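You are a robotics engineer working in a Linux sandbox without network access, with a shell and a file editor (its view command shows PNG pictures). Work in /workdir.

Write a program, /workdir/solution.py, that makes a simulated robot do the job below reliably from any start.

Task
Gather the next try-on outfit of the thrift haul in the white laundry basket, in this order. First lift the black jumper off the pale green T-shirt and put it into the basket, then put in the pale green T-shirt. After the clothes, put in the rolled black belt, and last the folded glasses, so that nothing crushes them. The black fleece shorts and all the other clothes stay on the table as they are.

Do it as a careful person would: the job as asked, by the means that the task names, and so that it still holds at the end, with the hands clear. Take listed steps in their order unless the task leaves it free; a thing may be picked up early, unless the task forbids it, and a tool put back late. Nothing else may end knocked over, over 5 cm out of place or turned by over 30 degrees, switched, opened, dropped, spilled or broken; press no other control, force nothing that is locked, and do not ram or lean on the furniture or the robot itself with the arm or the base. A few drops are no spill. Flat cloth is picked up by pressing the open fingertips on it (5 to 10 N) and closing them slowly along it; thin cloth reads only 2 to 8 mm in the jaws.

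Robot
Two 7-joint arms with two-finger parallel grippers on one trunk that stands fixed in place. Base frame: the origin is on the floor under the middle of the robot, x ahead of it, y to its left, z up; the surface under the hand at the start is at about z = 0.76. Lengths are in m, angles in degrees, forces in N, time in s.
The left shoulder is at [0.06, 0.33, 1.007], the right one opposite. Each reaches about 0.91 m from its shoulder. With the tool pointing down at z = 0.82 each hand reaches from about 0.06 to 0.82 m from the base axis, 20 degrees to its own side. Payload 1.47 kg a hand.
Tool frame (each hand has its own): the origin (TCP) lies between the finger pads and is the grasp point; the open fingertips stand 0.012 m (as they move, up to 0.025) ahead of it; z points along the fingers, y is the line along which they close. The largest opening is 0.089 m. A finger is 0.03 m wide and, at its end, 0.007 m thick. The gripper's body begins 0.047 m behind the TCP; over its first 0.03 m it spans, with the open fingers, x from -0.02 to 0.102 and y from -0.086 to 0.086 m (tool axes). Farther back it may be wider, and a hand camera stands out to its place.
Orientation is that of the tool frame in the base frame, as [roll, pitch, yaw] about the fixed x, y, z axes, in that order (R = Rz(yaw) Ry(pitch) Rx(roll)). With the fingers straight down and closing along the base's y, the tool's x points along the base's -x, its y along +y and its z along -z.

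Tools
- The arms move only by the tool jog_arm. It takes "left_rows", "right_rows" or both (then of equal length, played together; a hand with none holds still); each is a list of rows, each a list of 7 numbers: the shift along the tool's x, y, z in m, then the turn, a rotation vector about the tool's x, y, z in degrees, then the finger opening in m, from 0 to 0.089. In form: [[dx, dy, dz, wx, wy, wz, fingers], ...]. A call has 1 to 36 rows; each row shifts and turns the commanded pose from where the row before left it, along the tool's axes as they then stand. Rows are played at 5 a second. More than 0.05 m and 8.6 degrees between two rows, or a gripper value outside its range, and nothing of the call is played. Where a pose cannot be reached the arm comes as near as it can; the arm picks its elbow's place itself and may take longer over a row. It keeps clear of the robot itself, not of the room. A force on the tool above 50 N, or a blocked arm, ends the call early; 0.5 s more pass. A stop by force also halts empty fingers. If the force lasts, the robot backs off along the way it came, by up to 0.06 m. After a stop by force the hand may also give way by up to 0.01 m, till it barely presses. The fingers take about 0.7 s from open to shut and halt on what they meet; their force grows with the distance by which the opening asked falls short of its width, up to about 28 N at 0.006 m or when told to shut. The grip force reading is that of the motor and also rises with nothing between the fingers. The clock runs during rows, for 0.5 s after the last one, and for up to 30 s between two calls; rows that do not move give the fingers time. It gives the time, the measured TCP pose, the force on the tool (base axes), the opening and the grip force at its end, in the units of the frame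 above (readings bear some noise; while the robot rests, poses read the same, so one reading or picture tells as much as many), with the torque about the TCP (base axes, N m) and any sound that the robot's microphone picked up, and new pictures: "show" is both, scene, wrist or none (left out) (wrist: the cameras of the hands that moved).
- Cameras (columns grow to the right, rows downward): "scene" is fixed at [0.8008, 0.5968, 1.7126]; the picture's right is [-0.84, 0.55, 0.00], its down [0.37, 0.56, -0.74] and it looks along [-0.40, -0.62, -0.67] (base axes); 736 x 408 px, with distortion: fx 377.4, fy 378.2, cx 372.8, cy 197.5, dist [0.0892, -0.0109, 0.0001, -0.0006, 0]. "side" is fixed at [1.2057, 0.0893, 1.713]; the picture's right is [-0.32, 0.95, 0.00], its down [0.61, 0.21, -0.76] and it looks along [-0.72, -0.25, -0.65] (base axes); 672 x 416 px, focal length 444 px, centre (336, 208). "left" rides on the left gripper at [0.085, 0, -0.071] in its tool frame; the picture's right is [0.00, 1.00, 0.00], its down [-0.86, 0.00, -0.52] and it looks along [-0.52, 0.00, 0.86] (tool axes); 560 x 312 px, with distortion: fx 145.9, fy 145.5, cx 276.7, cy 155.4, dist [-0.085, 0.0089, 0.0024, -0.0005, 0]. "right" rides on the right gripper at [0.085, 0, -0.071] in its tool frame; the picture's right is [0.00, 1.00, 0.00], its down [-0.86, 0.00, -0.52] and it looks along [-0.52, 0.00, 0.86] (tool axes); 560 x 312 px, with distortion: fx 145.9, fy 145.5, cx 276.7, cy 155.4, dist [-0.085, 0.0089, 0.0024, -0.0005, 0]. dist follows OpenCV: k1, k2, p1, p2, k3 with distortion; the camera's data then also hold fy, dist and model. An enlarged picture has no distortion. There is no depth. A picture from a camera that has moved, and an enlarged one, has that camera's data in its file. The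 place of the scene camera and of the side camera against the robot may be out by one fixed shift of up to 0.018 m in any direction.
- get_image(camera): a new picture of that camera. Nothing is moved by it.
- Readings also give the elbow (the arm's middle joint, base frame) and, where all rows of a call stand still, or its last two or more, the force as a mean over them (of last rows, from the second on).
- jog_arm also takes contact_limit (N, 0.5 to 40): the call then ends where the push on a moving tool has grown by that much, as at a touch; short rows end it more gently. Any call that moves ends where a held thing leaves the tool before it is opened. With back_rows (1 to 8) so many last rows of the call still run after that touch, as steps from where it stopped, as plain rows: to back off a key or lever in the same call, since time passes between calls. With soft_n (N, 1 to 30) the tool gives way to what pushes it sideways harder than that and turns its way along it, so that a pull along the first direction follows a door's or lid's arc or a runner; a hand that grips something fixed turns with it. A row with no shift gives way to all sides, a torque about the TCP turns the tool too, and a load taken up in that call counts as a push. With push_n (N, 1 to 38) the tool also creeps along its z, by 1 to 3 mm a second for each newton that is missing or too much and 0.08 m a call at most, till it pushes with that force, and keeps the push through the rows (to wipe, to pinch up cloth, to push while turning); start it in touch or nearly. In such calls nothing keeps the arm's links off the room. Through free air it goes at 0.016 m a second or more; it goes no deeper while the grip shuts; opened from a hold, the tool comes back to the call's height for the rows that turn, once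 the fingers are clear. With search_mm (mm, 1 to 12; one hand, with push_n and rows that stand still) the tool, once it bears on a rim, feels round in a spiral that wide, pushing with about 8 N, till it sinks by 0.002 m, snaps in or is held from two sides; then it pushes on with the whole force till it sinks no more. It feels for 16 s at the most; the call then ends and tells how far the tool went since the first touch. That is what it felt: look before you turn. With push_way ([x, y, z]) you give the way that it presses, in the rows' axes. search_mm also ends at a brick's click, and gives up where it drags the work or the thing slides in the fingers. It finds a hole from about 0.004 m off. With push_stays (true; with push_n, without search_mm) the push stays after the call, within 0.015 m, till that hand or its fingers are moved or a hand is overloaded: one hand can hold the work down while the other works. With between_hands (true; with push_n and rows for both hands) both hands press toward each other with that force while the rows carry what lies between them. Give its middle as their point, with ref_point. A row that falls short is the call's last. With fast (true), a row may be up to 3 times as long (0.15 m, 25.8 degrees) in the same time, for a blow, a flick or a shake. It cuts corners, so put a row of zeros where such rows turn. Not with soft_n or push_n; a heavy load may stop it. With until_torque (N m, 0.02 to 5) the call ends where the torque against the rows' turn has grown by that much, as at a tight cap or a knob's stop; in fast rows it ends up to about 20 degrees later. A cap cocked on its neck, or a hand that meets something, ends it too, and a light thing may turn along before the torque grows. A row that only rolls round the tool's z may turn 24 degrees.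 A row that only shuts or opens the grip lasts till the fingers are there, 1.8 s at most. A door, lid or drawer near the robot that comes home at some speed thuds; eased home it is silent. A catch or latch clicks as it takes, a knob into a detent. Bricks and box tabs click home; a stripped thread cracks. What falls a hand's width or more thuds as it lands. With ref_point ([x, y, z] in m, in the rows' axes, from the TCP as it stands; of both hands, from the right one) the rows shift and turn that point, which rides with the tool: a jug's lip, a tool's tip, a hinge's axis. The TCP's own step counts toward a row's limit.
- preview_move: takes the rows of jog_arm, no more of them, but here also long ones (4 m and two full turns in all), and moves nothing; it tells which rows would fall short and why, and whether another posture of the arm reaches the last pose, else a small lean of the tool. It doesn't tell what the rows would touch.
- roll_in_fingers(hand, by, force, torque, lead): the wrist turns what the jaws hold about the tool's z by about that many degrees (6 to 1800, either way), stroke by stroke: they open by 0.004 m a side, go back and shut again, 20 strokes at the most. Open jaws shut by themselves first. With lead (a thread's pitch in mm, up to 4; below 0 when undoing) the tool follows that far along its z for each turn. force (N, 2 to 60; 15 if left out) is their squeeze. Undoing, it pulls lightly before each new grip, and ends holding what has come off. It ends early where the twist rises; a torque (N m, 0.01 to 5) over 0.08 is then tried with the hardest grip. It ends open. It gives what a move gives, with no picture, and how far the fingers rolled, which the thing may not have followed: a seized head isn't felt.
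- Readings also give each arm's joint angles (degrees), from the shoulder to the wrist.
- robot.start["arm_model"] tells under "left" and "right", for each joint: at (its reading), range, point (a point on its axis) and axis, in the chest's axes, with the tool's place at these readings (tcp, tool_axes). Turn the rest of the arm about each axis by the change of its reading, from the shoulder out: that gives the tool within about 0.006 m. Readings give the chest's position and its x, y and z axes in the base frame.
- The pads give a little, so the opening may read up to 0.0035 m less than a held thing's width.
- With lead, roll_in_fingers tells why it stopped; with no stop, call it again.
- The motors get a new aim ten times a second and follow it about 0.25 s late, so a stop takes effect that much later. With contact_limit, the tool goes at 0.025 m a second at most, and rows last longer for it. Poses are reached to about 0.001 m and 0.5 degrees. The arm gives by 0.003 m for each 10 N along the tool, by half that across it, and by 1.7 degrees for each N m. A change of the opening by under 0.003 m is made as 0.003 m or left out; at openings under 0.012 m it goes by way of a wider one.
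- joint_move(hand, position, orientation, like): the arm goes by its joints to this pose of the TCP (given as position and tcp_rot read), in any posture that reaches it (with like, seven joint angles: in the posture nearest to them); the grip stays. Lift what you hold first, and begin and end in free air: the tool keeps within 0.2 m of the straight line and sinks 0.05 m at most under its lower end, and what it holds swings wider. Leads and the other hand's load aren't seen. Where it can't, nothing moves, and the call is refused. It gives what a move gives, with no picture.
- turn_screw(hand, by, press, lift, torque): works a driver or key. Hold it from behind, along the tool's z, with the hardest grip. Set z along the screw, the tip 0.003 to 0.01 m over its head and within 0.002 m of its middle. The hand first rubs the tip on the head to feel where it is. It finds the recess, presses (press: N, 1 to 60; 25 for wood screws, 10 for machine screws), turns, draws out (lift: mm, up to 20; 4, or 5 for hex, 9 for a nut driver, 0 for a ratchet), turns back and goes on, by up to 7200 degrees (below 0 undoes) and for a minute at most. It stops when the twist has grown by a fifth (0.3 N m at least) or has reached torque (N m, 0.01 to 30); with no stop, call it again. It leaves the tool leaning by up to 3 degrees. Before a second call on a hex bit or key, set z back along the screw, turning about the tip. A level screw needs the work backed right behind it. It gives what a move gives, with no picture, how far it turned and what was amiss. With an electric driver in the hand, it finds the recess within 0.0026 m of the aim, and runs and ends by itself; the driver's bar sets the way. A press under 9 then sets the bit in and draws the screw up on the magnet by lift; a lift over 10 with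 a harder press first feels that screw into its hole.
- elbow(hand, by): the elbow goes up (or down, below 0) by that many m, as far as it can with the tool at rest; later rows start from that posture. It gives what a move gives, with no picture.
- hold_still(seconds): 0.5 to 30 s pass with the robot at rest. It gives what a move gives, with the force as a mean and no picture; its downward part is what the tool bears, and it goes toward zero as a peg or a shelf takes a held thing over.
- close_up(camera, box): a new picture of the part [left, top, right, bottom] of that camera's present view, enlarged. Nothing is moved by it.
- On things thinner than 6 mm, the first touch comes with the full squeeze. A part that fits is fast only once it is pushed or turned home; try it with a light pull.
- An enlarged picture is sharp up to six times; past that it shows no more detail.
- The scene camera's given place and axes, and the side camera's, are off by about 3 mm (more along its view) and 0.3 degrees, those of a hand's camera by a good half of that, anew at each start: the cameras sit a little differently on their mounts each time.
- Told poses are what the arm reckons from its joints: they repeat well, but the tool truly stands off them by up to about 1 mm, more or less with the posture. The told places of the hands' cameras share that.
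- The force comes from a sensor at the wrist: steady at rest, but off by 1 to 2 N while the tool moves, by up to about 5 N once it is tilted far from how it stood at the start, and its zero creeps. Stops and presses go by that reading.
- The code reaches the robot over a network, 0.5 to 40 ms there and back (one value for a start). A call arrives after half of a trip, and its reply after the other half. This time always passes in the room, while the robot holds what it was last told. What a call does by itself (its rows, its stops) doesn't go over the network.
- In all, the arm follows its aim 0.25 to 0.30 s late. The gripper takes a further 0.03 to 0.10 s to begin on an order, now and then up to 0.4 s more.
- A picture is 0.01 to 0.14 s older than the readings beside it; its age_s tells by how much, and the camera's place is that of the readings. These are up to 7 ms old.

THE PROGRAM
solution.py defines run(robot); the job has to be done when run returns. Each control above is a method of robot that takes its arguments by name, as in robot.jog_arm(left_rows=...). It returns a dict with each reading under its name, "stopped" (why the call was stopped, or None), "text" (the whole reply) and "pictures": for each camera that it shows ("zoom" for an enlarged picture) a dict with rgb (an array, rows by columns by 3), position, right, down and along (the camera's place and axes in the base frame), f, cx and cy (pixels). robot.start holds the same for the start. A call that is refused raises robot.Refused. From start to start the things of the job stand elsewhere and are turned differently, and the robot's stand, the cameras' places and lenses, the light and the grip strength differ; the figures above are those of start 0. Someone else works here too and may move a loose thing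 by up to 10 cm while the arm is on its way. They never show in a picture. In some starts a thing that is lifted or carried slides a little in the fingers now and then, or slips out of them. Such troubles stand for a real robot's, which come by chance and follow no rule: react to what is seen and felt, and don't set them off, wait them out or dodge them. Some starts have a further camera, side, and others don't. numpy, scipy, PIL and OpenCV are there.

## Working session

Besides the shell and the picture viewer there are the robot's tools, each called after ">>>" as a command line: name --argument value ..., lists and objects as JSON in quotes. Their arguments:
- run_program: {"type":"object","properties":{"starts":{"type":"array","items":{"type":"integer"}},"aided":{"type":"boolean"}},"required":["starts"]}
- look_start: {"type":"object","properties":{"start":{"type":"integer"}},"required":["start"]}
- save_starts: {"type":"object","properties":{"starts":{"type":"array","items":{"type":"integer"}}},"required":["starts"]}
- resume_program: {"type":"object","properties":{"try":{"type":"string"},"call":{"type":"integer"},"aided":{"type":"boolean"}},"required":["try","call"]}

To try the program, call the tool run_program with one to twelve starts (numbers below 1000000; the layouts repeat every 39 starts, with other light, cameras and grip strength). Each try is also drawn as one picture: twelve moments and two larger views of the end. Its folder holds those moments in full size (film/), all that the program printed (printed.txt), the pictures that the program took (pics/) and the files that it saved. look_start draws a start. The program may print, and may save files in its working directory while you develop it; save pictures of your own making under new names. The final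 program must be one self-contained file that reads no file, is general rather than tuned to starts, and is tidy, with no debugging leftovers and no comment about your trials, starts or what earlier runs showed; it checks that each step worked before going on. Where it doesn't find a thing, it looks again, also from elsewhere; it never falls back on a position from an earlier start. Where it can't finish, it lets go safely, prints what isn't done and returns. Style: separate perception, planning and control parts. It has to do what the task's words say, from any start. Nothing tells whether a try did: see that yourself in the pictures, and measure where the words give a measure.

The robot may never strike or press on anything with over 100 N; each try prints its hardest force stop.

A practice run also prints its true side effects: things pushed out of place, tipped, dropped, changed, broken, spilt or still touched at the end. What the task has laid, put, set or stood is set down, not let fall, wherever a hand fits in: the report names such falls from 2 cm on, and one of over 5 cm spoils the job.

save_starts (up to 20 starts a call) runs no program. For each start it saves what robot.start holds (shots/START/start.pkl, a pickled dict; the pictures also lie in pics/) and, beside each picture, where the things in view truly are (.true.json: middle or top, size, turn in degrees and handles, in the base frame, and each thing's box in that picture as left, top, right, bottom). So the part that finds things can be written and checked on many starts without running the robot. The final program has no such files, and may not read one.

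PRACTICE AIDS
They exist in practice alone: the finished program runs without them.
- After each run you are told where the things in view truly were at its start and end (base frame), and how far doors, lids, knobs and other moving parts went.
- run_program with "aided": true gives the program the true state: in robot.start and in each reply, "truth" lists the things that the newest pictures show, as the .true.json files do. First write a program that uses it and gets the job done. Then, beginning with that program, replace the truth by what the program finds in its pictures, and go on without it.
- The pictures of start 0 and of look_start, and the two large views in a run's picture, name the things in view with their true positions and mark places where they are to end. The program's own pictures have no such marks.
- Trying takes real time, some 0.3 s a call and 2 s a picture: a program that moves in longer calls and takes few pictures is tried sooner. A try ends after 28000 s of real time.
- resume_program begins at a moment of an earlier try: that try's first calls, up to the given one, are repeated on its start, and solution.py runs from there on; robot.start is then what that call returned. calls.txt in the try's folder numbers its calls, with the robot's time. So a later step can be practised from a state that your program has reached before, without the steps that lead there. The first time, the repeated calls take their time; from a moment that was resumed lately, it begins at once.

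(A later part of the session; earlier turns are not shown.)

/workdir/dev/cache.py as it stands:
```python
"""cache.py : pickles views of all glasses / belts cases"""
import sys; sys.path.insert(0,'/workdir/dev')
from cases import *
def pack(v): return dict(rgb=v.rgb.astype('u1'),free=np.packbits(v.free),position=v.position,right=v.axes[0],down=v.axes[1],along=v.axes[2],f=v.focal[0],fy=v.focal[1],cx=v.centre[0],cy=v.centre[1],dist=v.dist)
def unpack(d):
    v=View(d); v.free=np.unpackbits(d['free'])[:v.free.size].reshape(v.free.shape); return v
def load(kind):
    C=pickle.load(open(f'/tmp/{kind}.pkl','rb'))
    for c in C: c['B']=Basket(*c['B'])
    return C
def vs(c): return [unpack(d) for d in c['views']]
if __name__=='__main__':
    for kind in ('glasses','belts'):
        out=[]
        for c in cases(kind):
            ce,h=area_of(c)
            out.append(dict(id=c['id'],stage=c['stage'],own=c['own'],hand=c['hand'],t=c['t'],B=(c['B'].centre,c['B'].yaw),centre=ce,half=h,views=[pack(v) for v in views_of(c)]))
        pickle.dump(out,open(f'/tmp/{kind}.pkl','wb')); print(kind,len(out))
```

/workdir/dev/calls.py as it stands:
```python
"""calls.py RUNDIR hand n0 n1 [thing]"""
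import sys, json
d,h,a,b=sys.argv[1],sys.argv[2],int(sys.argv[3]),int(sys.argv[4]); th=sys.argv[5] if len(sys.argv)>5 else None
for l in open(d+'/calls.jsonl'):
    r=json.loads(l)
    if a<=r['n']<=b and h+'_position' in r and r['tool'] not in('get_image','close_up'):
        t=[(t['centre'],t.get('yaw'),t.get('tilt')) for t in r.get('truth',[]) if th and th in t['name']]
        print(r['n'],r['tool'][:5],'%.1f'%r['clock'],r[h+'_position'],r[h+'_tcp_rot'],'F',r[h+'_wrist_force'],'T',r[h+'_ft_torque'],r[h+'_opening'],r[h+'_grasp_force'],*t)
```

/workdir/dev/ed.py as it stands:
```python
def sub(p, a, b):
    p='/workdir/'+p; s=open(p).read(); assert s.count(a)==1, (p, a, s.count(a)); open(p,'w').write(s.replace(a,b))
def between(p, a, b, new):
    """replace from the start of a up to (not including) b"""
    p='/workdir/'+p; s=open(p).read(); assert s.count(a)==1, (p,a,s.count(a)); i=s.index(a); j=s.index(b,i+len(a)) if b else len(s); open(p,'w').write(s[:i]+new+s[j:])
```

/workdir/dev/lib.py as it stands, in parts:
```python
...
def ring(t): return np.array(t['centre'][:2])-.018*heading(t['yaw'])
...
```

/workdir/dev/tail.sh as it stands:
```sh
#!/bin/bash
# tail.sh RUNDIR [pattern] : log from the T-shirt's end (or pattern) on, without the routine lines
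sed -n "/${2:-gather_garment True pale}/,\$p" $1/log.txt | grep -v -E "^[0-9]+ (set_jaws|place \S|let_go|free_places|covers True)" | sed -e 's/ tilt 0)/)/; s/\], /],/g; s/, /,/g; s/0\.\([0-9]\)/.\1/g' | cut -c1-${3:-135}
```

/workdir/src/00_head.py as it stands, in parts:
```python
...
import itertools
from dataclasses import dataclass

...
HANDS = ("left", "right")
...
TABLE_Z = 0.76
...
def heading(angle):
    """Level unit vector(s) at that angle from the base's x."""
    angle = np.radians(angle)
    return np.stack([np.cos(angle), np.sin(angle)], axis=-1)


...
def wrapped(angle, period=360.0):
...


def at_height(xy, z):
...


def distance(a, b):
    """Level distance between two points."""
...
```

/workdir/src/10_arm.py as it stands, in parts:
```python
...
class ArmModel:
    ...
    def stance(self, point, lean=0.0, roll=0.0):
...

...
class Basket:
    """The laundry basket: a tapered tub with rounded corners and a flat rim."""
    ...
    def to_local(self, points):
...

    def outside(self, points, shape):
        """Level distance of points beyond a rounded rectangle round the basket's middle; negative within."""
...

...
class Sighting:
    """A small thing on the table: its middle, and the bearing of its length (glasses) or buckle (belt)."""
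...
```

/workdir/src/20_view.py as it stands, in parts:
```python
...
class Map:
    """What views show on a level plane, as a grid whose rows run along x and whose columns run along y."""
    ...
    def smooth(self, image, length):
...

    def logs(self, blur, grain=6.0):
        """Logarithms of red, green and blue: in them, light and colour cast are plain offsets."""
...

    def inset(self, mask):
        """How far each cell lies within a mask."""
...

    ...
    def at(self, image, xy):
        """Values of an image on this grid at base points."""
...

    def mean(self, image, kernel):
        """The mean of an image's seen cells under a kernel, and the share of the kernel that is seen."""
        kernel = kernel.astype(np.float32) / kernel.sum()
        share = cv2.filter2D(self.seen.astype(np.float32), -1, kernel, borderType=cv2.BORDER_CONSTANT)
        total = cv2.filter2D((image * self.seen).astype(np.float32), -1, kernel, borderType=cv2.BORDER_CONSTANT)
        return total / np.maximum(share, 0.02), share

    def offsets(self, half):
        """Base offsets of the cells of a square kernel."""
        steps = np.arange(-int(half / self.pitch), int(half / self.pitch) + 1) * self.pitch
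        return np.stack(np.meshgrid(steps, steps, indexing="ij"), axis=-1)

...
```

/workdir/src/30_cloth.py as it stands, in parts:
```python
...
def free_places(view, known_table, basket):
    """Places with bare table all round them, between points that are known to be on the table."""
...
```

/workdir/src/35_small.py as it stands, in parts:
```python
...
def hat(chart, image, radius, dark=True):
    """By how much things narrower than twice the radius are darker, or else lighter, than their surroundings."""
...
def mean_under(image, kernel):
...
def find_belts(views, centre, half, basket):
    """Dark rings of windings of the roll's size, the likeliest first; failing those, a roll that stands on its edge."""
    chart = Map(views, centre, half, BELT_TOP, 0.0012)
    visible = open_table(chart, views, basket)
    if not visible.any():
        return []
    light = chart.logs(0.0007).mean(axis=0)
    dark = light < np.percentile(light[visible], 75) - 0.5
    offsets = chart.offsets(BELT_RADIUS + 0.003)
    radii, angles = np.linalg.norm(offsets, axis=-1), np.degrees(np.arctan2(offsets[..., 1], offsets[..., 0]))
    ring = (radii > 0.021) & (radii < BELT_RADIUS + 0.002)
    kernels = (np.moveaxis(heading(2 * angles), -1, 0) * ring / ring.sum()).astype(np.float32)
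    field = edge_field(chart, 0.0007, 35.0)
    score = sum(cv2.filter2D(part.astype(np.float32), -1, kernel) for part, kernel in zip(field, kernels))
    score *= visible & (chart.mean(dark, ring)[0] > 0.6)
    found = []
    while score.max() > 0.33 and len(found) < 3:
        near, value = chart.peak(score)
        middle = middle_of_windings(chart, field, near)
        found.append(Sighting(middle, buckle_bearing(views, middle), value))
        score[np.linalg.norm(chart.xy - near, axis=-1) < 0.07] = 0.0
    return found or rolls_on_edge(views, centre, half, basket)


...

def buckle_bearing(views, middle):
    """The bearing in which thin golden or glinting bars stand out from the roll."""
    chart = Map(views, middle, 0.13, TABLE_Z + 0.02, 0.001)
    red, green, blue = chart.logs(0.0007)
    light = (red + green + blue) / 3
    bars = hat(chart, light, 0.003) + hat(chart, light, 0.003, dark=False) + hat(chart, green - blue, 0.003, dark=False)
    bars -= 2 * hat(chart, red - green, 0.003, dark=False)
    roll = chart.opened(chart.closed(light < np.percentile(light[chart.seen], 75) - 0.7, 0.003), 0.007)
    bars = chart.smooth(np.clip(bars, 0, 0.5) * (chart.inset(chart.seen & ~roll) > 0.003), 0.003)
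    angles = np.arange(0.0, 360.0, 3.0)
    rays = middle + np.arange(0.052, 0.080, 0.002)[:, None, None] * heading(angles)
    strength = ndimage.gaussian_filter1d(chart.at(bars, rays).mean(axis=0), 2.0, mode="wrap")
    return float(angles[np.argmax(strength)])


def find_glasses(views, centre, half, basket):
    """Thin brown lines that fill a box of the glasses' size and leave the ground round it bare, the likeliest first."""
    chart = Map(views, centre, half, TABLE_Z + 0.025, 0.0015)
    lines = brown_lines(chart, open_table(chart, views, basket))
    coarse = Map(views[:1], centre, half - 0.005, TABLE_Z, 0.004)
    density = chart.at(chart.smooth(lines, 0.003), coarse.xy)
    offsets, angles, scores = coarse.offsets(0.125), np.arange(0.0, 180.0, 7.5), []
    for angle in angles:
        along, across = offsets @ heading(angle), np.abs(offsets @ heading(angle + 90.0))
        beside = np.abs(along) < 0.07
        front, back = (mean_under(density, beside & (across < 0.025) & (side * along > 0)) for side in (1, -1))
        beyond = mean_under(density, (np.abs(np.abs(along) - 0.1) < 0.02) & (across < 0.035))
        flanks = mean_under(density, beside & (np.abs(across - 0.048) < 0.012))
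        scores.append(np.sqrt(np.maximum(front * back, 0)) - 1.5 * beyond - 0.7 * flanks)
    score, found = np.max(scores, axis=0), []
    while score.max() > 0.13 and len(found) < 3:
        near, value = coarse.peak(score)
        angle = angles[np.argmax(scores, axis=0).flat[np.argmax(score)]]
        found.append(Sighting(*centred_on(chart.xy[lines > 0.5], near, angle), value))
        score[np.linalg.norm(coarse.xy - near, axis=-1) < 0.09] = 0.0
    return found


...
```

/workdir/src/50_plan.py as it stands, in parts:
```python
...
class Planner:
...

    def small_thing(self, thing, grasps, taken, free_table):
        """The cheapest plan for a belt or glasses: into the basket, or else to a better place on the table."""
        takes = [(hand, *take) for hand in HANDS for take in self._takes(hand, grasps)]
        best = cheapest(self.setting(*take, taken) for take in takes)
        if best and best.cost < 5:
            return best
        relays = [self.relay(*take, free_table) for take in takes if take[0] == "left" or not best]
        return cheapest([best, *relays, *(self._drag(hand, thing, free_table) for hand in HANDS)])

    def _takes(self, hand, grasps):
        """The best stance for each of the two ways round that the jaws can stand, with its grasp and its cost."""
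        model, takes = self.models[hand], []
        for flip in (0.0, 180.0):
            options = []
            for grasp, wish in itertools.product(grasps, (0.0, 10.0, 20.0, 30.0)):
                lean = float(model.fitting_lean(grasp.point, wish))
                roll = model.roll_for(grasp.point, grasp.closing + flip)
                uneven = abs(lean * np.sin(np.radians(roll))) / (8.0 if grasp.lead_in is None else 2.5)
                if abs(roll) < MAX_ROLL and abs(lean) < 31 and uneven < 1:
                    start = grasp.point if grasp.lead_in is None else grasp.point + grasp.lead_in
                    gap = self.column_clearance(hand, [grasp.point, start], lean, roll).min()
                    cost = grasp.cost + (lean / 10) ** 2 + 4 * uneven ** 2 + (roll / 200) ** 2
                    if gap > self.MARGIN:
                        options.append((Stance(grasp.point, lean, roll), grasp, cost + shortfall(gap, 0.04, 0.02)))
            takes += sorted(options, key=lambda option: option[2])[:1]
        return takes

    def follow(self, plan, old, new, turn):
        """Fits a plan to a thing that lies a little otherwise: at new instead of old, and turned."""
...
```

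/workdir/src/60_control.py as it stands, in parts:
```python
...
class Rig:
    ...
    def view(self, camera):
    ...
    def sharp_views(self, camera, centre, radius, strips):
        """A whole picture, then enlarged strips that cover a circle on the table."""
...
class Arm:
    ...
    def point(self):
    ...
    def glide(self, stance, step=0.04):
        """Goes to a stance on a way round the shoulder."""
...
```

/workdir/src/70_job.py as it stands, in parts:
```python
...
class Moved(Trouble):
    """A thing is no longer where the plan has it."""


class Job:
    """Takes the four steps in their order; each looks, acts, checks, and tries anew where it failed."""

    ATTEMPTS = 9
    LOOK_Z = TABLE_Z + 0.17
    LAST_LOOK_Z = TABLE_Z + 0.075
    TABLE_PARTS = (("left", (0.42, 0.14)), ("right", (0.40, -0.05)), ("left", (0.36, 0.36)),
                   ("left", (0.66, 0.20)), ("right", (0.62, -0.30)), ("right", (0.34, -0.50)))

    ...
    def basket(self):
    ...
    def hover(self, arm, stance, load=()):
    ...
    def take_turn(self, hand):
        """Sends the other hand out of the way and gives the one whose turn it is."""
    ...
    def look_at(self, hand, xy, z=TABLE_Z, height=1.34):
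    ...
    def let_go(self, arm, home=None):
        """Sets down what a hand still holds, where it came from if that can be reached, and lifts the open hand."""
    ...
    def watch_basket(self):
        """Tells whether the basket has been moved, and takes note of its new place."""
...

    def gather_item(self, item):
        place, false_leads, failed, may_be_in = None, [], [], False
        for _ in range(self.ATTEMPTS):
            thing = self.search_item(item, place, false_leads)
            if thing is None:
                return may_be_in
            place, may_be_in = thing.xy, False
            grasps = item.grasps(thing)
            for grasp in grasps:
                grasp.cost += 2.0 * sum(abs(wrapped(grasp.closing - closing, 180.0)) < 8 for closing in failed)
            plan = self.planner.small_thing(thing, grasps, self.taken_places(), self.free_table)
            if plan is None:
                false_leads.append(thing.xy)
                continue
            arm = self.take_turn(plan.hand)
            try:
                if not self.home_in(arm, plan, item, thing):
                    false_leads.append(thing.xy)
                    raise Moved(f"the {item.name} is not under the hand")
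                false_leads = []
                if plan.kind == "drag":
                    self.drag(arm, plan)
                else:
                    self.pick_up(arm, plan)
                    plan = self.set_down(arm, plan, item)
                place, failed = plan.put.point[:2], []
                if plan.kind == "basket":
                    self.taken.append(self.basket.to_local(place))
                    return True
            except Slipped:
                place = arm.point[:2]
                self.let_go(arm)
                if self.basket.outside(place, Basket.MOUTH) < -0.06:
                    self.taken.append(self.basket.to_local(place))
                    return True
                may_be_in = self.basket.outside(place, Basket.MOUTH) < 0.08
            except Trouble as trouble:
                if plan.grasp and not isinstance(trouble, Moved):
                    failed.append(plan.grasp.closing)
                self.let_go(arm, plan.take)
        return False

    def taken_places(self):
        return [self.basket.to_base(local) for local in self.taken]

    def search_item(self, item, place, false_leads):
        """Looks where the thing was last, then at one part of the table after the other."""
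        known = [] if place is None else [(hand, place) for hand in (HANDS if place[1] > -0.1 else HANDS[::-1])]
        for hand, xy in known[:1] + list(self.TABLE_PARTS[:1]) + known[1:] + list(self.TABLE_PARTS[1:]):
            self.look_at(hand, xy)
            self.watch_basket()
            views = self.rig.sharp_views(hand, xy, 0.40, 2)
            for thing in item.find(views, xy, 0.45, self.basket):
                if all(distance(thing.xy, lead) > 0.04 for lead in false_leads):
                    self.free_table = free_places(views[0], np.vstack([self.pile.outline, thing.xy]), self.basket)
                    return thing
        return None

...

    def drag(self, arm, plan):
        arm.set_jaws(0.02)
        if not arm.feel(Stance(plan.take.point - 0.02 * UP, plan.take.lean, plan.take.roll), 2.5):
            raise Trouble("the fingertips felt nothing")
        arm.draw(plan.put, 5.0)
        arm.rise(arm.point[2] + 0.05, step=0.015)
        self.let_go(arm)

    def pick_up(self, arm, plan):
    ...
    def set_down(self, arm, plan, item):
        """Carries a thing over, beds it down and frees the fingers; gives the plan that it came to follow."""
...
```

View /workdir/out/a.png

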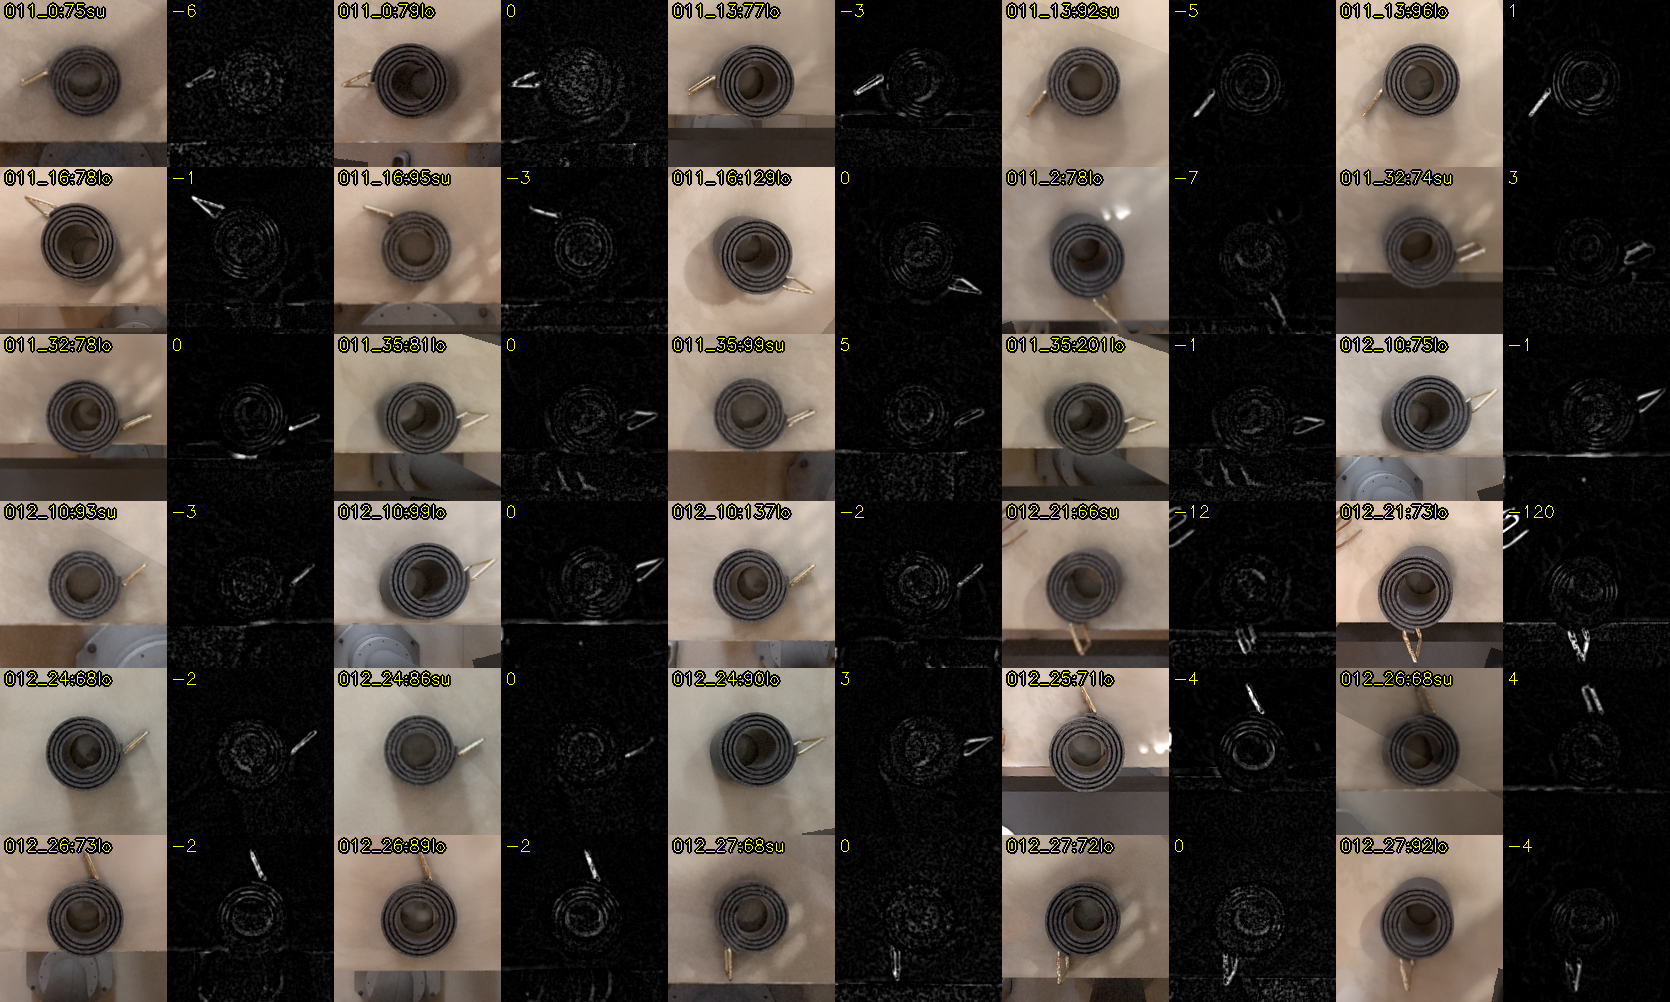

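```bash
cd /workdir; cat > /tmp/b2.py <<'EOF'
import sys; sys.path.insert(0,'/workdir/dev')
from cache import *
def bb(views, middle, k=1.0, clip=0.2, lw=0.15, bey=0.7):
    chart = Map(views, middle, 0.13, TABLE_Z + 0.02, 0.001)
    red, green, blue = chart.logs(0.0007, 20.0)
    bars = hat(chart, green - blue, 0.004, dark=False) - k*np.maximum(hat(chart, red - green, 0.004, dark=False)-0.5*hat(chart, green - blue, 0.004, dark=False),0)
    bars += lw*(hat(chart, green, 0.003)+hat(chart, green, 0.003, dark=False))
    bars = chart.smooth(np.clip(bars, 0, clip) * (chart.inset(chart.seen) > 0.003), 0.003)
    angles = np.arange(0.0, 360.0, 2.0)
    def ray(a,b): return ndimage.gaussian_filter1d(chart.at(bars, middle + np.arange(a, b, 0.002)[:, None, None] * heading(angles)).mean(axis=0), 2.5, mode="wrap")
    s=np.sqrt(ray(0.052,0.066)*ray(0.066,0.08))-bey*ray(0.10,0.12)
    i=np.argmax(s); far=np.abs(wrapped(angles-angles[i]))>30
    return angles[i], s[i], s[far].max()
C=load('belts'); D=[(c,vs(c)) for c in C if c['stage']!='last' and (c['own'] or c['stage']=='survey')]
D=[(c,V) for c,V in D if Map(V,ring(c['t']),0.09,TABLE_Z+.02,0.004).seen.mean()>.8]
print(len(D))
for kw in (dict(),dict(k=2),dict(k=0),dict(lw=0),dict(lw=.3),dict(clip=.12),dict(bey=0)):
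    R=[(c['id'],c['stage'][:2],*bb(V,ring(c['t']),**kw),c['t']['yaw']) for c,V in D]
    e=np.array([wrapped(r[2]-r[5]) for r in R]); q=np.array([r[4]/r[3] for r in R]); lo=np.array([r[1]=='lo' for r in R])
    print(kw,'look',np.percentile(e[lo],[0,10,50,90,100]).round(),'surv',np.percentile(e[~lo],[0,10,50,90,100]).round(),'ratio',np.sort(q)[::-1][:5].round(2),[R[i][0] for i in np.argsort(-q)[:3]])
EOF
python3 /tmp/b2.py
```

```text
73
{} look [-4. -3. -1.  2.  3.] surv [-6. -4. -1.  2.  4.] ratio [0.48 0.47 0.38 0.36 0.35] ['012_10:93', '012_10:69', '011_35:195']
{'k': 2} look [-4. -2. -1.  2.  3.] surv [-6. -4. -1.  3.  5.] ratio [0.59 0.5  0.38 0.36 0.35] ['012_10:93', '012_10:69', '011_35:195']
{'k': 0} look [-7. -3. -1.  2.  3.] surv [-6. -4. -1.  2.  4.] ratio [0.53 0.49 0.48 0.47 0.45] ['012_10:69', '011_35:201', '011_35:129']
{'lw': 0} look [-4. -3.  1.  4.  4.] surv [-8. -5. -2.  3.  5.] ratio [0.9  0.89 0.69 0.68 0.66] ['012_37:69', '011_35:195', '011_35:99']
{'lw': 0.3} look [-7. -4. -1.  2.  3.] surv [-5. -4. -1.  3.  4.] ratio [0.54 0.4  0.37 0.34 0.33] ['012_10:93', '012_10:69', '012_10:117']
{'clip': 0.12} look [-5. -4. -1.  2.  3.] surv [-6. -4. -2.  2.  4.] ratio [0.49 0.47 0.38 0.38 0.37] ['012_10:93', '012_10:69', '011_35:201']
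{'bey': 0} look [-4. -2. -1.  2.  3.] surv [-6. -4. -1.  2.  4.] ratio [0.78 0.72 0.61 0.61 0.56] ['012_10:93', '012_10:117', '012_10:69']
```

```bash
cd /workdir; python3 - <<'EOF'
import sys; sys.path.insert(0,'dev')
from ed import *
between('src/35_small.py','def buckle_bearing(','def find_glasses(','''def buckle_bearing(views, middle):
    """The bearing in which thin golden bars stand out from the roll and end after a buckle's length."""
    chart = Map(views, middle, 0.13, TABLE_Z + 0.02, 0.001)
    red, green, blue = chart.logs(0.0007, grain=20.0)
    golden, brown = hat(chart, green - blue, 0.004, dark=False), hat(chart, red - green, 0.004, dark=False)
    thin = hat(chart, green, 0.003) + hat(chart, green, 0.003, dark=False)
    bars = golden + 0.2 * thin - np.maximum(brown - 0.5 * golden, 0)
    bars = chart.smooth(np.clip(bars, 0, 0.2) * (chart.inset(chart.seen) > 0.003), 0.003)
    angles = np.arange(0.0, 360.0, 2.0)

    def strength(first, last):
        rays = middle + np.arange(first, last, 0.002)[:, None, None] * heading(angles)
        return ndimage.gaussian_filter1d(chart.at(bars, rays).mean(axis=0), 2.5, mode="wrap")

    return float(angles[np.argmax(np.sqrt(strength(0.052, 0.066) * strength(0.066, 0.08)) - 0.7 * strength(0.1, 0.12))])


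''')
sub('src/35_small.py','''    score *= visible & (chart.mean(dark, ring)[0] > 0.6)''','''    score *= visible & (mean_under(dark & chart.seen, ring) > 0.6 * mean_under(chart.seen, ring))''')
between('src/20_view.py','    def mean(self, image, kernel):','    def offsets(','')
sub('src/50_plan.py','''    def small_thing(self, thing, grasps, taken, free_table):
        """The cheapest plan for a belt or glasses: into the basket, or else to a better place on the table."""
        takes = [(hand, *take) for hand in HANDS for take in self._takes(hand, grasps)]''','''    def small_thing(self, thing, grasps, taken, free_table, failed=()):
        """The cheapest plan for a belt or glasses: into the basket, or else to a better place on the table."""
        takes = [(hand, *take) for hand in HANDS for take in self._takes(hand, grasps, failed)]''')
sub('src/50_plan.py','''    def _takes(self, hand, grasps):''','''    def _takes(self, hand, grasps, failed):''')
sub('src/50_plan.py','''                    cost = grasp.cost + (lean / 10) ** 2 + 4 * uneven ** 2 + (roll / 200) ** 2
''','''                    repeats = sum(plan.hand == hand and abs(plan.take.roll - roll) < 8 for plan in failed)
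                    cost = grasp.cost + (lean / 10) ** 2 + 4 * uneven ** 2 + (roll / 200) ** 2 + 2 * repeats
''')
sub('src/70_job.py','''    """A thing is no longer where the plan has it."""
''','''    """A thing is no longer where the plan has it; a sighting tells where it is, if that was seen well."""

    def __init__(self, message, sighting=None):
        super().__init__(message)
        self.sighting = sighting


class Missing(Moved):
    """A thing that was sighted from afar does not show from close by."""


@dataclass
class Hunt:
    """What the attempts at one small thing have shown so far."""

    place: np.ndarray = None                            # where it was last
    sighting: Sighting = None                           # a sighting that makes a new search needless
    false_leads: list = field(default_factory=list)     # places that have come to nothing
    failed: list = field(default_factory=list)          # plans that have not worked
    may_be_in: bool = False                             # it slipped close to the basket's mouth

    def doubts(self, thing):
        return sum(distance(thing.xy, lead) < 0.04 for lead in self.false_leads)
''')
sub('src/00_head.py','from dataclasses import dataclass','from dataclasses import dataclass, field')
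EOF
grep -n "field" src/*.py | head -40
```

```text
src/00_head.py:7:from dataclasses import dataclass, field
src/25_basket.py:5:def edge_field(chart, blur, faint=5.0):
src/25_basket.py:9:    field = np.stack([(along_x ** 2 - along_y ** 2).mean(0), (2 * along_x * along_y).mean(0)])
src/25_basket.py:10:    return field / (np.hypot(*field) + faint ** 2) * (chart.inset(chart.seen) > 3 * blur)
src/25_basket.py:23:    field = sum(np.array([each.smooth(part, 0.004 if view.on_hand else 0.008) for part in edge_field(each, 0.004)])
src/25_basket.py:31:        for part, weights in zip(field, normals):
src/25_basket.py:45:    fields = [edge_field(chart, 0.003) for chart in charts]
src/25_basket.py:46:    field = np.array([charts[0].smooth(part, 0.002) for part in sum(fields)])
src/25_basket.py:50:        return -np.mean(sum(charts[0].at(part, points) * weights for part, weights in zip(field, normals)))
src/35_small.py:44:    field = edge_field(chart, 0.0007, 35.0)
src/35_small.py:45:    score = sum(cv2.filter2D(part.astype(np.float32), -1, kernel) for part, kernel in zip(field, kernels))
src/35_small.py:50:        middle = middle_of_windings(chart, field, near)
src/35_small.py:56:def middle_of_windings(chart, field, near):
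src/35_small.py:61:    angles = np.degrees(np.arctan2(field[1][ring], field[0][ring])) / 2
src/35_small.py:66:        weights = np.hypot(*field[:, ring]) ** 2 / (1 + ((misses - tangents @ shift) / 0.004) ** 2)
src/70_job.py:43:    false_leads: list = field(default_factory=list)     # places that have come to nothing
src/70_job.py:44:    failed: list = field(default_factory=list)          # plans that have not worked
```

```bash
cd /workdir; python3 - <<'EOF'
import sys; sys.path.insert(0,'dev')
from ed import *
sub('src/00_head.py','from dataclasses import dataclass, field','from dataclasses import dataclass')
sub('src/50_plan.py','''                    repeats = sum(plan.hand == hand and abs(plan.take.roll - roll) < 8 for plan in failed)
''','''                    repeats = sum(plan.hand == hand and abs(plan.take.roll - roll) < 8
                                  and distance(plan.take.point, grasp.point) < 0.03 for plan in failed)
''')
between('src/70_job.py','@dataclass\nclass Hunt:','class Job:','''class Hunt:
    """What the attempts at one small thing have shown so far."""

    def __init__(self):
        self.place = None          # where it was last
        self.sighting = None       # a sighting that makes a new search needless
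        self.false_leads = []      # places that have come to nothing
        self.failed = []           # plans that have not worked
        self.may_be_in = False     # whether it has slipped close to the basket's mouth

    def doubts(self, thing):
        return sum(distance(thing.xy, lead) < 0.04 for lead in self.false_leads)


''')
between('src/70_job.py','    def gather_item(self, item):','    def taken_places(self):','''    def gather_item(self, item):
        hunt = Hunt()
        for _ in range(self.ATTEMPTS):
            thing = hunt.sighting or self.search_item(item, hunt)
            if thing is None and (hunt.may_be_in or not hunt.false_leads):
                return hunt.may_be_in
            if thing is None:
                hunt.false_leads = []
            elif self.attempt_item(item, thing, hunt):
                return True
        return False

    def attempt_item(self, item, thing, hunt):
        """Takes a sighted thing into the basket, or to a better place on the table; tells whether it is in."""
        hunt.place, hunt.sighting, hunt.may_be_in = thing.xy, None, False
        plan = self.planner.small_thing(thing, item.grasps(thing), self.taken_places(), self.free_table, hunt.failed)
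        if plan is None:
            hunt.false_leads.append(thing.xy)
            return False
        arm = self.take_turn(plan.hand)
        try:
            self.home_in(arm, plan, item, thing)
            if plan.kind == "drag":
                self.drag(arm, plan)
            else:
                self.pick_up(arm, plan)
                plan = self.set_down(arm, plan, item)
            hunt.place, is_in = plan.put.point[:2], plan.kind == "basket"
        except Slipped:
            hunt.place = arm.point[:2]
            self.let_go(arm)
            beyond_mouth = self.basket.outside(hunt.place, Basket.MOUTH)
            is_in, hunt.may_be_in = beyond_mouth < -0.06, beyond_mouth < 0.08
        except Trouble as trouble:
            hunt.failed.append(plan)
            hunt.sighting = trouble.sighting if isinstance(trouble, Moved) else None
            if isinstance(trouble, Missing):
                hunt.false_leads.append(thing.xy)
            self.let_go(arm, plan.take)
            return False
        if is_in:
            self.taken.append(self.basket.to_local(hunt.place))
        return is_in

''')
between('src/70_job.py','    def search_item(self, item, place, false_leads):','    def drag(self, arm, plan):','''    def search_item(self, item, hunt):
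        """Looks where the thing was last, then at one part of the table after the other."""
        place = hunt.place
        known = [] if place is None else [(hand, place) for hand in (HANDS if place[1] > -0.1 else HANDS[::-1])]
        for hand, xy in known[:1] + list(self.TABLE_PARTS[:1]) + known[1:] + list(self.TABLE_PARTS[1:]):
            self.look_at(hand, xy)
            self.watch_basket()
            views = self.rig.sharp_views(hand, xy, 0.40, 2)
            thing = min(item.find(views, xy, 0.45, self.basket), key=hunt.doubts, default=None)
            if thing and hunt.doubts(thing) < 2:
                self.free_table = free_places(views[0], np.vstack([self.pile.outline, thing.xy]), self.basket)
                return thing
        return None

    def home_in(self, arm, plan, item, thing):
        """Comes down over a thing in two stages, and fits the plan to where it lies."""
        self.hover(arm, plan.take)
        planned = thing.xy
        for z in (self.LOOK_Z, self.LAST_LOOK_Z, self.LAST_LOOK_Z, self.LAST_LOOK_Z):
            high = z == self.LOOK_Z
            aim = plan.take.point + (0.0 if plan.grasp is None or plan.grasp.lead_in is None else plan.grasp.lead_in)
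            arm.glide(arm.model.stance(at_height(aim, z + 0.04 * thing.on_edge), plan.take.lean, plan.take.roll), 0.03)
            views = self.rig.sharp_views(arm.hand, thing.xy, 0.12, 1) if high else [self.rig.view(arm.hand)]
            fresh = min(item.find(views, thing.xy, 0.22, self.basket), key=lambda each: distance(each.xy, thing.xy),
                        default=None)
            if fresh is None:
                raise (Missing if high else Moved)(f"the {item.name} is not under the hand")
            turn = wrapped(fresh.angle - thing.angle, item.period) if high else 0.0
            if distance(fresh.xy, planned) > 0.03 or abs(turn) > 30 or fresh.on_edge != thing.on_edge:
                trusted = high and distance(fresh.xy, planned) < 0.03
                raise Moved(f"the {item.name} lies otherwise than planned", fresh if trusted else None)
            settled = not high and distance(fresh.xy, thing.xy) < 0.004
            self.planner.follow(plan, thing.xy, fresh.xy, turn)
            thing = Sighting(fresh.xy, thing.angle + turn, on_edge=thing.on_edge)
            if settled:
                return
        raise Moved(f"the {item.name} does not lie still")

''')
EOF
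grep -n "on_edge" src/*.py | head -20
for d in runs/012_start24 runs/012_start10 runs/012_start28 runs/012_start38; do echo $d; dev/tail.sh $d | grep -E "!!|small_thing|NOTE|STOPPED|REFUSED"; done; python3 dev/gaps.py runs/012_*
```

```text
src/10_arm.py:244:    on_edge: bool = False
src/35_small.py:53:    return found or rolls_on_edge(views, centre, half, basket)
src/35_small.py:71:def rolls_on_edge(views, centre, half, basket):
src/35_small.py:83:            found.append(Sighting(middle, angle, 0.1, on_edge=True))
src/50_plan.py:52:    if belt.on_edge:
src/70_job.py:335:            arm.glide(arm.model.stance(at_height(aim, z + 0.04 * thing.on_edge), plan.take.lean, plan.take.roll), 0.03)
src/70_job.py:342:            if distance(fresh.xy, planned) > 0.03 or abs(turn) > 30 or fresh.on_edge != thing.on_edge:
src/70_job.py:347:            thing = Sighting(fresh.xy, thing.angle + turn, on_edge=thing.on_edge)
runs/012_start24
64 small_thing Plan(left relay ([.368,.03,.784] l0 r-34)->([.4,.16,.789] l0 r82) c4.0) 
78 STOPPED stopped in row 6 (left hand): the held thing left the tool; the commanded pose is now the measured one
79 !! set_down Slipped the left hand is empty
86 small_thing Plan(left relay ([.388,.005,.784] l0 r141)->([.4,.14,.789] l0 r83) c4.5) 
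100 STOPPED stopped in row 4 (left hand): the held thing left the tool; the commanded pose is now the measured one
101 !! set_down Slipped the left hand is empty
109 small_thing Plan(left relay ([.391,-.019,.784] l0 r140)->([.4,.1,.789] l0 r86) c4.5) 
122 STOPPED stopped in row 4 (left hand): the held thing left the tool; the commanded pose is now the measured one
123 !! pick_up Slipped the left hand is empty
131 small_thing Plan(left relay ([.39,-.019,.784] l0 r140)->([.4,.12,.789] l0 r85) c4.5) 
144 STOPPED stopped in row 4 (left hand): the held thing left the tool; the commanded pose is now the measured one
145 !! pick_up Slipped the left hand is empty
153 small_thing Plan(left relay ([.386,-.024,.784] l0 r134)->([.4,.1,.789] l0 r86) c4.5) 
168 STOPPED stopped (left hand): the held thing left the tool; the commanded pose is now the measured one
169 !! set_down Slipped the left hand is empty
175 small_thing Plan(right basket ([.401,.096,.784] l0 r-3)->([.385,-.533,.802] l0 r-3) c.0) 
208 small_thing Plan(right basket ([.326,.366,.789] l10 r-2)->([.439,-.297,.802] l10 r-2) c1.3) 
runs/012_start10
69 small_thing Plan(right basket ([.3,.201,.784] l0 r-39)->([.638,-.184,.802] l0 r-45) c.1) 
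84 STOPPED stopped in row 4 (right hand): the held thing left the tool; the commanded pose is now the measured one
85 !! pick_up Slipped the right hand is empty
93 small_thing Plan(right basket ([.301,.196,.784] l0 r-37)->([.638,-.184,.802] l0 r-45) c.1) 
108 STOPPED stopped in row 4 (right hand): the held thing left the tool; the commanded pose is now the measured one
109 !! pick_up Slipped the right hand is empty
117 small_thing Plan(right basket ([.304,.186,.784] l0 r-37)->([.638,-.184,.802] l0 r-45) c.1) 
125 !! home_in Moved the rolled belt lies otherwise than planned
133 small_thing Plan(left basket ([.329,.112,.784] l0 r-39)->([.361,-.266,.802] l0 r45) c.4) 
165 small_thing Plan(left basket ([.395,.413,.789] l0 r-1)->([.48,-.25,.802] l1 r-1) c2.1) 
runs/012_start28
68 small_thing Plan(right basket ([.387,-.164,.784] l0 r42)->([.547,-.754,.802] l0 r42) c.0) 
102 small_thing Plan(right basket ([.384,.27,.789] l0 r69)->([.545,-.544,.802] l0 r90) c.2) 
114 !! home_in Moved the folded glasses does not lie still
122 small_thing Plan(right basket ([.387,.28,.789] l0 r68)->([.545,-.544,.802] l0 r90) c.2) 
134 !! home_in Moved the folded glasses does not lie still
142 small_thing Plan(right basket ([.385,.271,.789] l0 r73)->([.545,-.544,.802] l0 r90) c.2) 
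154 !! home_in Moved the folded glasses does not lie still
162 small_thing Plan(right basket ([.385,.271,.789] l0 r73)->([.545,-.544,.802] l0 r90) c.2) 
runs/012_start38
66 small_thing Plan(right basket ([.496,-.009,.784] l0 r30)->([.767,-.441,.802] l1 r30) c.0) 
73 !! home_in Moved the rolled belt lies otherwise than planned
82 small_thing Plan(right basket ([.537,.021,.784] l0 r33)->([.767,-.441,.802] l1 r33) c.0) 
84 REFUSED joint_move it found no way there; nothing moved
119 small_thing Plan(left relay ([.486,.302,.789] l0 r-55)->([.54,-.02,.789] l0 r69) c4.1) 
145 small_thing Plan(right basket ([.547,-.019,.789] l0 r4)->([.636,-.373,.802] l0 r45) c.3) 
runs/012_start10
runs/012_start21
runs/012_start24
runs/012_start25
runs/012_start26
runs/012_start27
runs/012_start28
runs/012_start32
runs/012_start35
runs/012_start37
runs/012_start38
runs/012_start4
```

```bash
cd /workdir; python3 dev/calls.py runs/012_start24 left 69 81 belt | cut -c1-220; echo; python3 dev/calls.py runs/012_start24 left 93 102 belt| cut -c1-220; echo; python3 dev/calls.py runs/012_start24 left 116 124 belt| cut -c1-220;  echo; python3 dev/calls.py runs/012_start24 left 160 170 belt| cut -c1-220; echo; python3 dev/calls.py runs/012_start24 right 182 196 belt| cut -c1-220
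```

```text
69 jog_a 126.3 [0.3564, 0.065, 0.8342] [-179.9, 0.1, -72.1] F [-0.1, 0.5, 0.4] T [-0.09, -0.02, 0.0] 0.0888 0.1 ([0.371, 0.01, 0.779], -76.0, 1)
71 jog_a 127.1 [0.3554, 0.0636, 0.8345] [-179.9, 0.0, -72.1] F [0.0, 0.0, 0.5] T [-0.01, 0.01, -0.01] 0.0888 0.3 ([0.371, 0.01, 0.779], -76.0, 1)
72 jog_a 129.9 [0.3553, 0.064, 0.7839] [-179.9, 0.0, -72.1] F [0.2, 0.2, 0.3] T [-0.05, 0.04, -0.01] 0.0888 0.0 ([0.371, 0.01, 0.779], -76.0, 1)
73 jog_a 132.1 [0.3554, 0.0641, 0.7839] [-179.9, -0.1, -72.6] F [0.6, 0.3, 0.2] T [-0.07, 0.09, -0.01] 0.0619 0.0 ([0.374, 0.002, 0.779], -75.0, 1)
74 jog_a 133.0 [0.3554, 0.0641, 0.7839] [-179.9, -0.1, -72.6] F [0.4, 0.3, 0.1] T [-0.06, 0.07, 0.0] 0.0888 0.0 ([0.374, 0.002, 0.779], -75.0, 1)
75 jog_a 135.2 [0.3665, 0.0221, 0.7838] [180.0, 0.1, -75.1] F [0.5, 0.7, 0.3] T [-0.12, 0.09, 0.0] 0.0888 0.1 ([0.373, 0.001, 0.779], -76.0, 1)
76 jog_a 136.4 [0.3667, 0.022, 0.7841] [-179.9, 0.1, -75.1] F [0.0, 0.3, 0.1] T [-0.09, -0.01, -0.01] 0.0857 28.0 ([0.372, 0.001, 0.779], -75.0, 1)
77 jog_a 137.7 [0.3665, 0.0226, 0.8337] [180.0, -0.3, -75.1] F [0.2, 0.5, -1.9] T [-0.08, 0.05, -0.01] 0.0857 27.3 ([0.372, 0.002, 0.829], -75.0, 1)
78 jog_a 139.7 [0.3677, 0.0225, 1.057] [-179.9, -0.1, -75.6] F [0.2, 0.4, -0.8] T [-0.08, 0.03, 0.0] 0.0 19.8 ([0.39, -0.014, 0.779], -84.0, 1)
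79 hold_ 141.0 [0.3675, 0.0224, 1.0571] [-179.9, -0.1, -75.6] F [0.4, 0.4, -0.4] T [-0.07, 0.07, 0.0] 0.0 20.5 ([0.39, -0.014, 0.779], -84.0, 1)
80 jog_a 142.8 [0.3675, 0.0224, 1.0571] [-179.9, -0.1, -75.6] F [0.4, 0.3, -0.4] T [-0.06, 0.06, 0.0] 0.0888 0.0 ([0.39, -0.014, 0.779], -84.0, 1)
81 jog_a 143.9 [0.3677, 0.0223, 1.1392] [-179.9, -0.1, -75.6] F [0.5, 0.4, 0.6] T [-0.08, 0.09, -0.01] 0.0888 0.0 ([0.39, -0.014, 0.779], -84.0, 1)

93 jog_a 154.9 [0.3837, 0.0529, 0.8348] [179.7, 0.3, 99.4] F [0.5, 0.2, 0.0] T [-0.04, 0.07, -0.01] 0.0888 0.1 ([0.39, -0.014, 0.779], -84.0, 1)
94 jog_a 157.6 [0.3831, 0.0524, 0.7846] [-179.7, -0.2, 99.4] F [0.2, 0.3, 0.4] T [-0.06, 0.04, -0.01] 0.0888 0.0 ([0.39, -0.014, 0.779], -84.0, 1)
95 jog_a 159.8 [0.3831, 0.0525, 0.7845] [-179.7, -0.2, 99.4] F [0.7, 0.5, -0.1] T [-0.1, 0.1, -0.01] 0.0619 0.0 ([0.39, -0.014, 0.779], -84.0, 1)
96 jog_a 160.7 [0.384, 0.0529, 0.7847] [-179.6, -0.2, 99.4] F [0.4, 0.3, 0.0] T [-0.06, 0.05, -0.01] 0.0888 0.1 ([0.39, -0.014, 0.779], -84.0, 1)
97 jog_a 162.9 [0.3878, 0.0088, 0.7835] [180.0, 0.0, 95.9] F [0.3, -0.1, 0.1] T [0.01, 0.05, 0.0] 0.0888 0.2 ([0.39, -0.014, 0.779], -84.0, 1)
98 jog_a 164.6 [0.3878, 0.0088, 0.7837] [-179.9, 0.0, 95.9] F [0.4, 0.0, 0.1] T [-0.01, 0.05, 0.0] 0.0857 27.3 ([0.39, -0.014, 0.779], -84.0, 1)
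99 jog_a 166.0 [0.388, 0.0102, 0.8336] [179.7, -0.2, 95.4] F [-0.3, 0.4, -1.6] T [-0.07, -0.04, 0.0] 0.0857 27.7 ([0.39, -0.012, 0.828], -84.0, 1)
100 jog_a 167.5 [0.3883, 0.0093, 0.9709] [-179.9, 0.5, 95.7] F [0.1, -0.3, 0.1] T [0.0, 0.03, -0.01] 0.0 21.2 ([0.392, -0.037, 0.779], -85.0, 1)
101 hold_ 168.8 [0.3885, 0.0095, 0.9709] [-179.8, 0.5, 95.7] F [0.0, 0.0, -0.1] T [-0.01, 0.01, 0.0] 0.0 20.5 ([0.392, -0.037, 0.779], -85.0, 1)
102 jog_a 170.5 [0.3885, 0.0096, 0.9709] [-179.8, 0.5, 95.7] F [0.3, -0.2, 0.2] T [0.01, 0.05, -0.01] 0.0888 0.1 ([0.392, -0.037, 0.779], -85.0, 1)

116 jog_a 187.4 [0.3855, 0.0284, 0.8352] [-179.9, 0.2, 99.4] F [0.4, 0.0, 0.0] T [-0.01, 0.08, 0.0] 0.0888 0.1 ([0.392, -0.037, 0.779], -85.0, 1)
117 jog_a 190.2 [0.3851, 0.0289, 0.7843] [-179.8, -0.4, 98.9] F [0.3, 0.3, -0.2] T [-0.06, 0.06, 0.0] 0.0888 0.0 ([0.392, -0.037, 0.779], -85.0, 1)
118 jog_a 191.8 [0.3849, 0.0288, 0.7843] [179.7, -0.4, 98.8] F [0.1, -0.4, -0.1] T [0.05, 0.03, -0.01] 0.0616 0.0 ([0.392, -0.037, 0.779], -85.0, 1)
119 jog_a 192.7 [0.3849, 0.0288, 0.7843] [179.7, -0.4, 98.8] F [0.3, 0.0, 0.1] T [-0.01, 0.06, 0.0] 0.0888 0.1 ([0.392, -0.037, 0.779], -85.0, 1)
120 jog_a 194.9 [0.3899, -0.0145, 0.7839] [-179.6, 0.1, 95.6] F [0.4, 0.0, 0.3] T [-0.01, 0.06, -0.01] 0.0888 0.0 ([0.392, -0.037, 0.779], -85.0, 1)
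121 jog_a 196.1 [0.3899, -0.0145, 0.784] [-179.6, 0.1, 95.6] F [0.7, 0.1, 0.4] T [-0.02, 0.08, -0.01] 0.0857 27.9 ([0.392, -0.037, 0.779], -85.0, 1)
122 jog_a 197.6 [0.3891, -0.0142, 0.8332] [179.8, 0.0, 95.6] F [0.0, 0.3, -0.3] T [-0.06, 0.02, -0.01] 0.0 22.7 ([0.391, -0.038, 0.779], -84.0, 1)
123 hold_ 198.9 [0.3895, -0.0143, 0.8334] [179.8, 0.0, 95.6] F [0.1, -0.1, 0.0] T [0.0, 0.04, -0.01] 0.0 22.4 ([0.391, -0.038, 0.779], -84.0, 1)
124 jog_a 200.7 [0.3894, -0.0144, 0.8334] [179.8, 0.0, 95.6] F [0.1, -0.3, 0.1] T [0.03, 0.04, -0.01] 0.0888 0.0 ([0.391, -0.038, 0.779], -84.0, 1)

160 jog_a 246.3 [0.3863, 0.0229, 0.8352] [179.7, 0.2, 93.2] F [-0.2, 0.0, 0.4] T [0.0, -0.02, -0.01] 0.0885 0.1 ([0.385, -0.043, 0.779], -91.0, 1)
161 jog_a 249.0 [0.385, 0.0236, 0.7831] [-179.7, -0.1, 93.8] F [0.0, -0.1, 0.8] T [0.01, 0.02, -0.01] 0.0885 0.1 ([0.385, -0.043, 0.779], -91.0, 1)
162 jog_a 251.2 [0.385, 0.0237, 0.7831] [-179.7, -0.1, 93.8] F [0.1, 0.1, 0.6] T [-0.02, 0.03, 0.0] 0.0616 0.1 ([0.385, -0.043, 0.779], -91.0, 1)
163 jog_a 252.1 [0.385, 0.0237, 0.7831] [-179.7, -0.1, 93.8] F [-0.1, -0.2, 0.7] T [0.03, -0.01, -0.01] 0.0885 0.0 ([0.385, -0.043, 0.779], -91.0, 1)
164 jog_a 254.3 [0.3855, -0.0202, 0.7848] [179.8, 0.1, 89.5] F [-0.1, 0.4, 0.3] T [-0.07, -0.01, -0.01] 0.0885 0.0 ([0.385, -0.043, 0.779], -91.0, 1)
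165 jog_a 256.0 [0.3856, -0.0199, 0.7848] [179.8, 0.1, 89.5] F [-0.1, 0.4, 0.1] T [-0.08, -0.02, 0.01] 0.0857 27.8 ([0.385, -0.043, 0.779], -91.0, 1)
166 jog_a 257.4 [0.3854, -0.02, 0.834] [179.9, 0.0, 89.5] F [0.3, 0.3, -1.9] T [-0.04, 0.05, -0.01] 0.0857 27.3 ([0.385, -0.043, 0.828], -91.0, 1)
167 jog_a 259.6 [0.3868, -0.0198, 1.1401] [-179.7, -0.1, 89.5] F [0.3, 0.2, -1.5] T [-0.02, 0.05, -0.01] 0.0857 28.1 ([0.386, -0.043, 1.134], -91.0, 1)
168 joint 261.4 [0.4003, 0.0944, 1.1416] [179.9, 0.2, 53.9] F [0.1, 1.1, 0.0] T [-0.15, 0.01, 0.0] 0.0132 3.2 ([0.389, 0.081, 0.791], -124.0, 1)
169 hold_ 262.7 [0.4004, 0.0939, 1.1416] [179.9, 0.2, 54.0] F [0.1, 0.5, 0.0] T [-0.08, 0.02, -0.01] 0.0 23.1 ([0.389, 0.08, 0.779], -124.0, 1)
170 jog_a 264.2 [0.4004, 0.0939, 1.1416] [179.9, 0.2, 54.0] F [0.1, 0.2, 0.1] T [-0.04, 0.02, -0.01] 0.0888 0.1 ([0.389, 0.08, 0.779], -124.0, 1)

183 jog_a 279.2 [0.4256, 0.1364, 0.8356] [-179.9, -0.5, 57.7] F [0.0, 0.2, 0.4] T [-0.03, 0.0, 0.0] 0.0888 0.1 ([0.389, 0.08, 0.779], -124.0, 1)
184 jog_a 282.0 [0.4257, 0.1368, 0.7832] [-180.0, 0.2, 57.2] F [-0.3, 0.0, 0.5] T [0.01, -0.03, 0.01] 0.0888 0.1 ([0.389, 0.08, 0.779], -124.0, 1)
185 jog_a 283.7 [0.4258, 0.1368, 0.7833] [-180.0, 0.2, 57.2] F [-0.4, 0.3, 0.8] T [-0.04, -0.06, 0.01] 0.0616 0.1 ([0.389, 0.08, 0.779], -124.0, 1)
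186 jog_a 284.7 [0.4258, 0.1368, 0.7833] [-180.0, 0.2, 57.2] F [-0.5, 0.1, 0.4] T [-0.01, -0.06, 0.01] 0.0888 0.2 ([0.389, 0.08, 0.779], -124.0, 1)
187 jog_a 286.9 [0.4014, 0.1, 0.7843] [-180.0, 0.1, 57.2] F [0.3, 0.3, 0.5] T [-0.04, 0.06, 0.0] 0.0888 0.0 ([0.389, 0.08, 0.779], -125.0, 1)
188 jog_a 288.6 [0.4016, 0.0999, 0.7846] [-180.0, 0.1, 57.2] F [0.3, 0.2, 0.5] T [-0.02, 0.05, 0.0] 0.086 28.1 ([0.388, 0.081, 0.779], -125.0, 1)
189 jog_a 289.9 [0.4011, 0.0998, 0.834] [180.0, 0.0, 56.7] F [0.1, 0.1, -1.3] T [0.0, 0.01, 0.0] 0.086 28.1 ([0.387, 0.081, 0.828], -125.0, 1)
190 jog_a 292.1 [0.4013, 0.0999, 1.1391] [179.9, 0.1, 57.1] F [0.3, 0.3, -1.8] T [-0.03, 0.04, 0.01] 0.0857 26.4 ([0.388, 0.08, 1.132], -123.0, 2)
191 joint 295.3 [0.3862, -0.5328, 1.1395] [-179.9, 0.0, -29.2] F [0.1, 0.5, -1.0] T [-0.08, 0.0, 0.0] 0.0857 26.8 ([0.366, -0.521, 1.13], 151.0, 4)
193 jog_a 297.9 [0.3846, -0.5342, 1.0504] [-179.9, 0.0, -29.2] F [0.1, 0.0, -1.8] T [0.0, 0.0, 0.01] 0.0857 27.2 ([0.364, -0.522, 1.041], 151.0, 4)
194 jog_a 304.1 [0.3846, -0.5338, 0.9102] [179.8, -0.2, -29.7] F [0.4, -0.2, -1.5] T [0.02, 0.04, 0.01] 0.0857 27.2 ([0.364, -0.522, 0.901], 150.0, 4)
195 jog_a 308.7 [0.3842, -0.5343, 0.8184] [179.9, -0.2, -29.6] F [0.0, -1.3, 1.7] T [0.03, 0.01, 0.03] 0.0857 26.0 ([0.364, -0.522, 0.805], 150.0, 7)
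196 hold_ 310.0 [0.3842, -0.5344, 0.8183] [179.9, -0.2, -29.7] F [-0.1, -1.0, 1.0] T [0.0, -0.02, 0.01] 0.0857 26.6 ([0.364, -0.522, 0.805], 150.0, 7)
```

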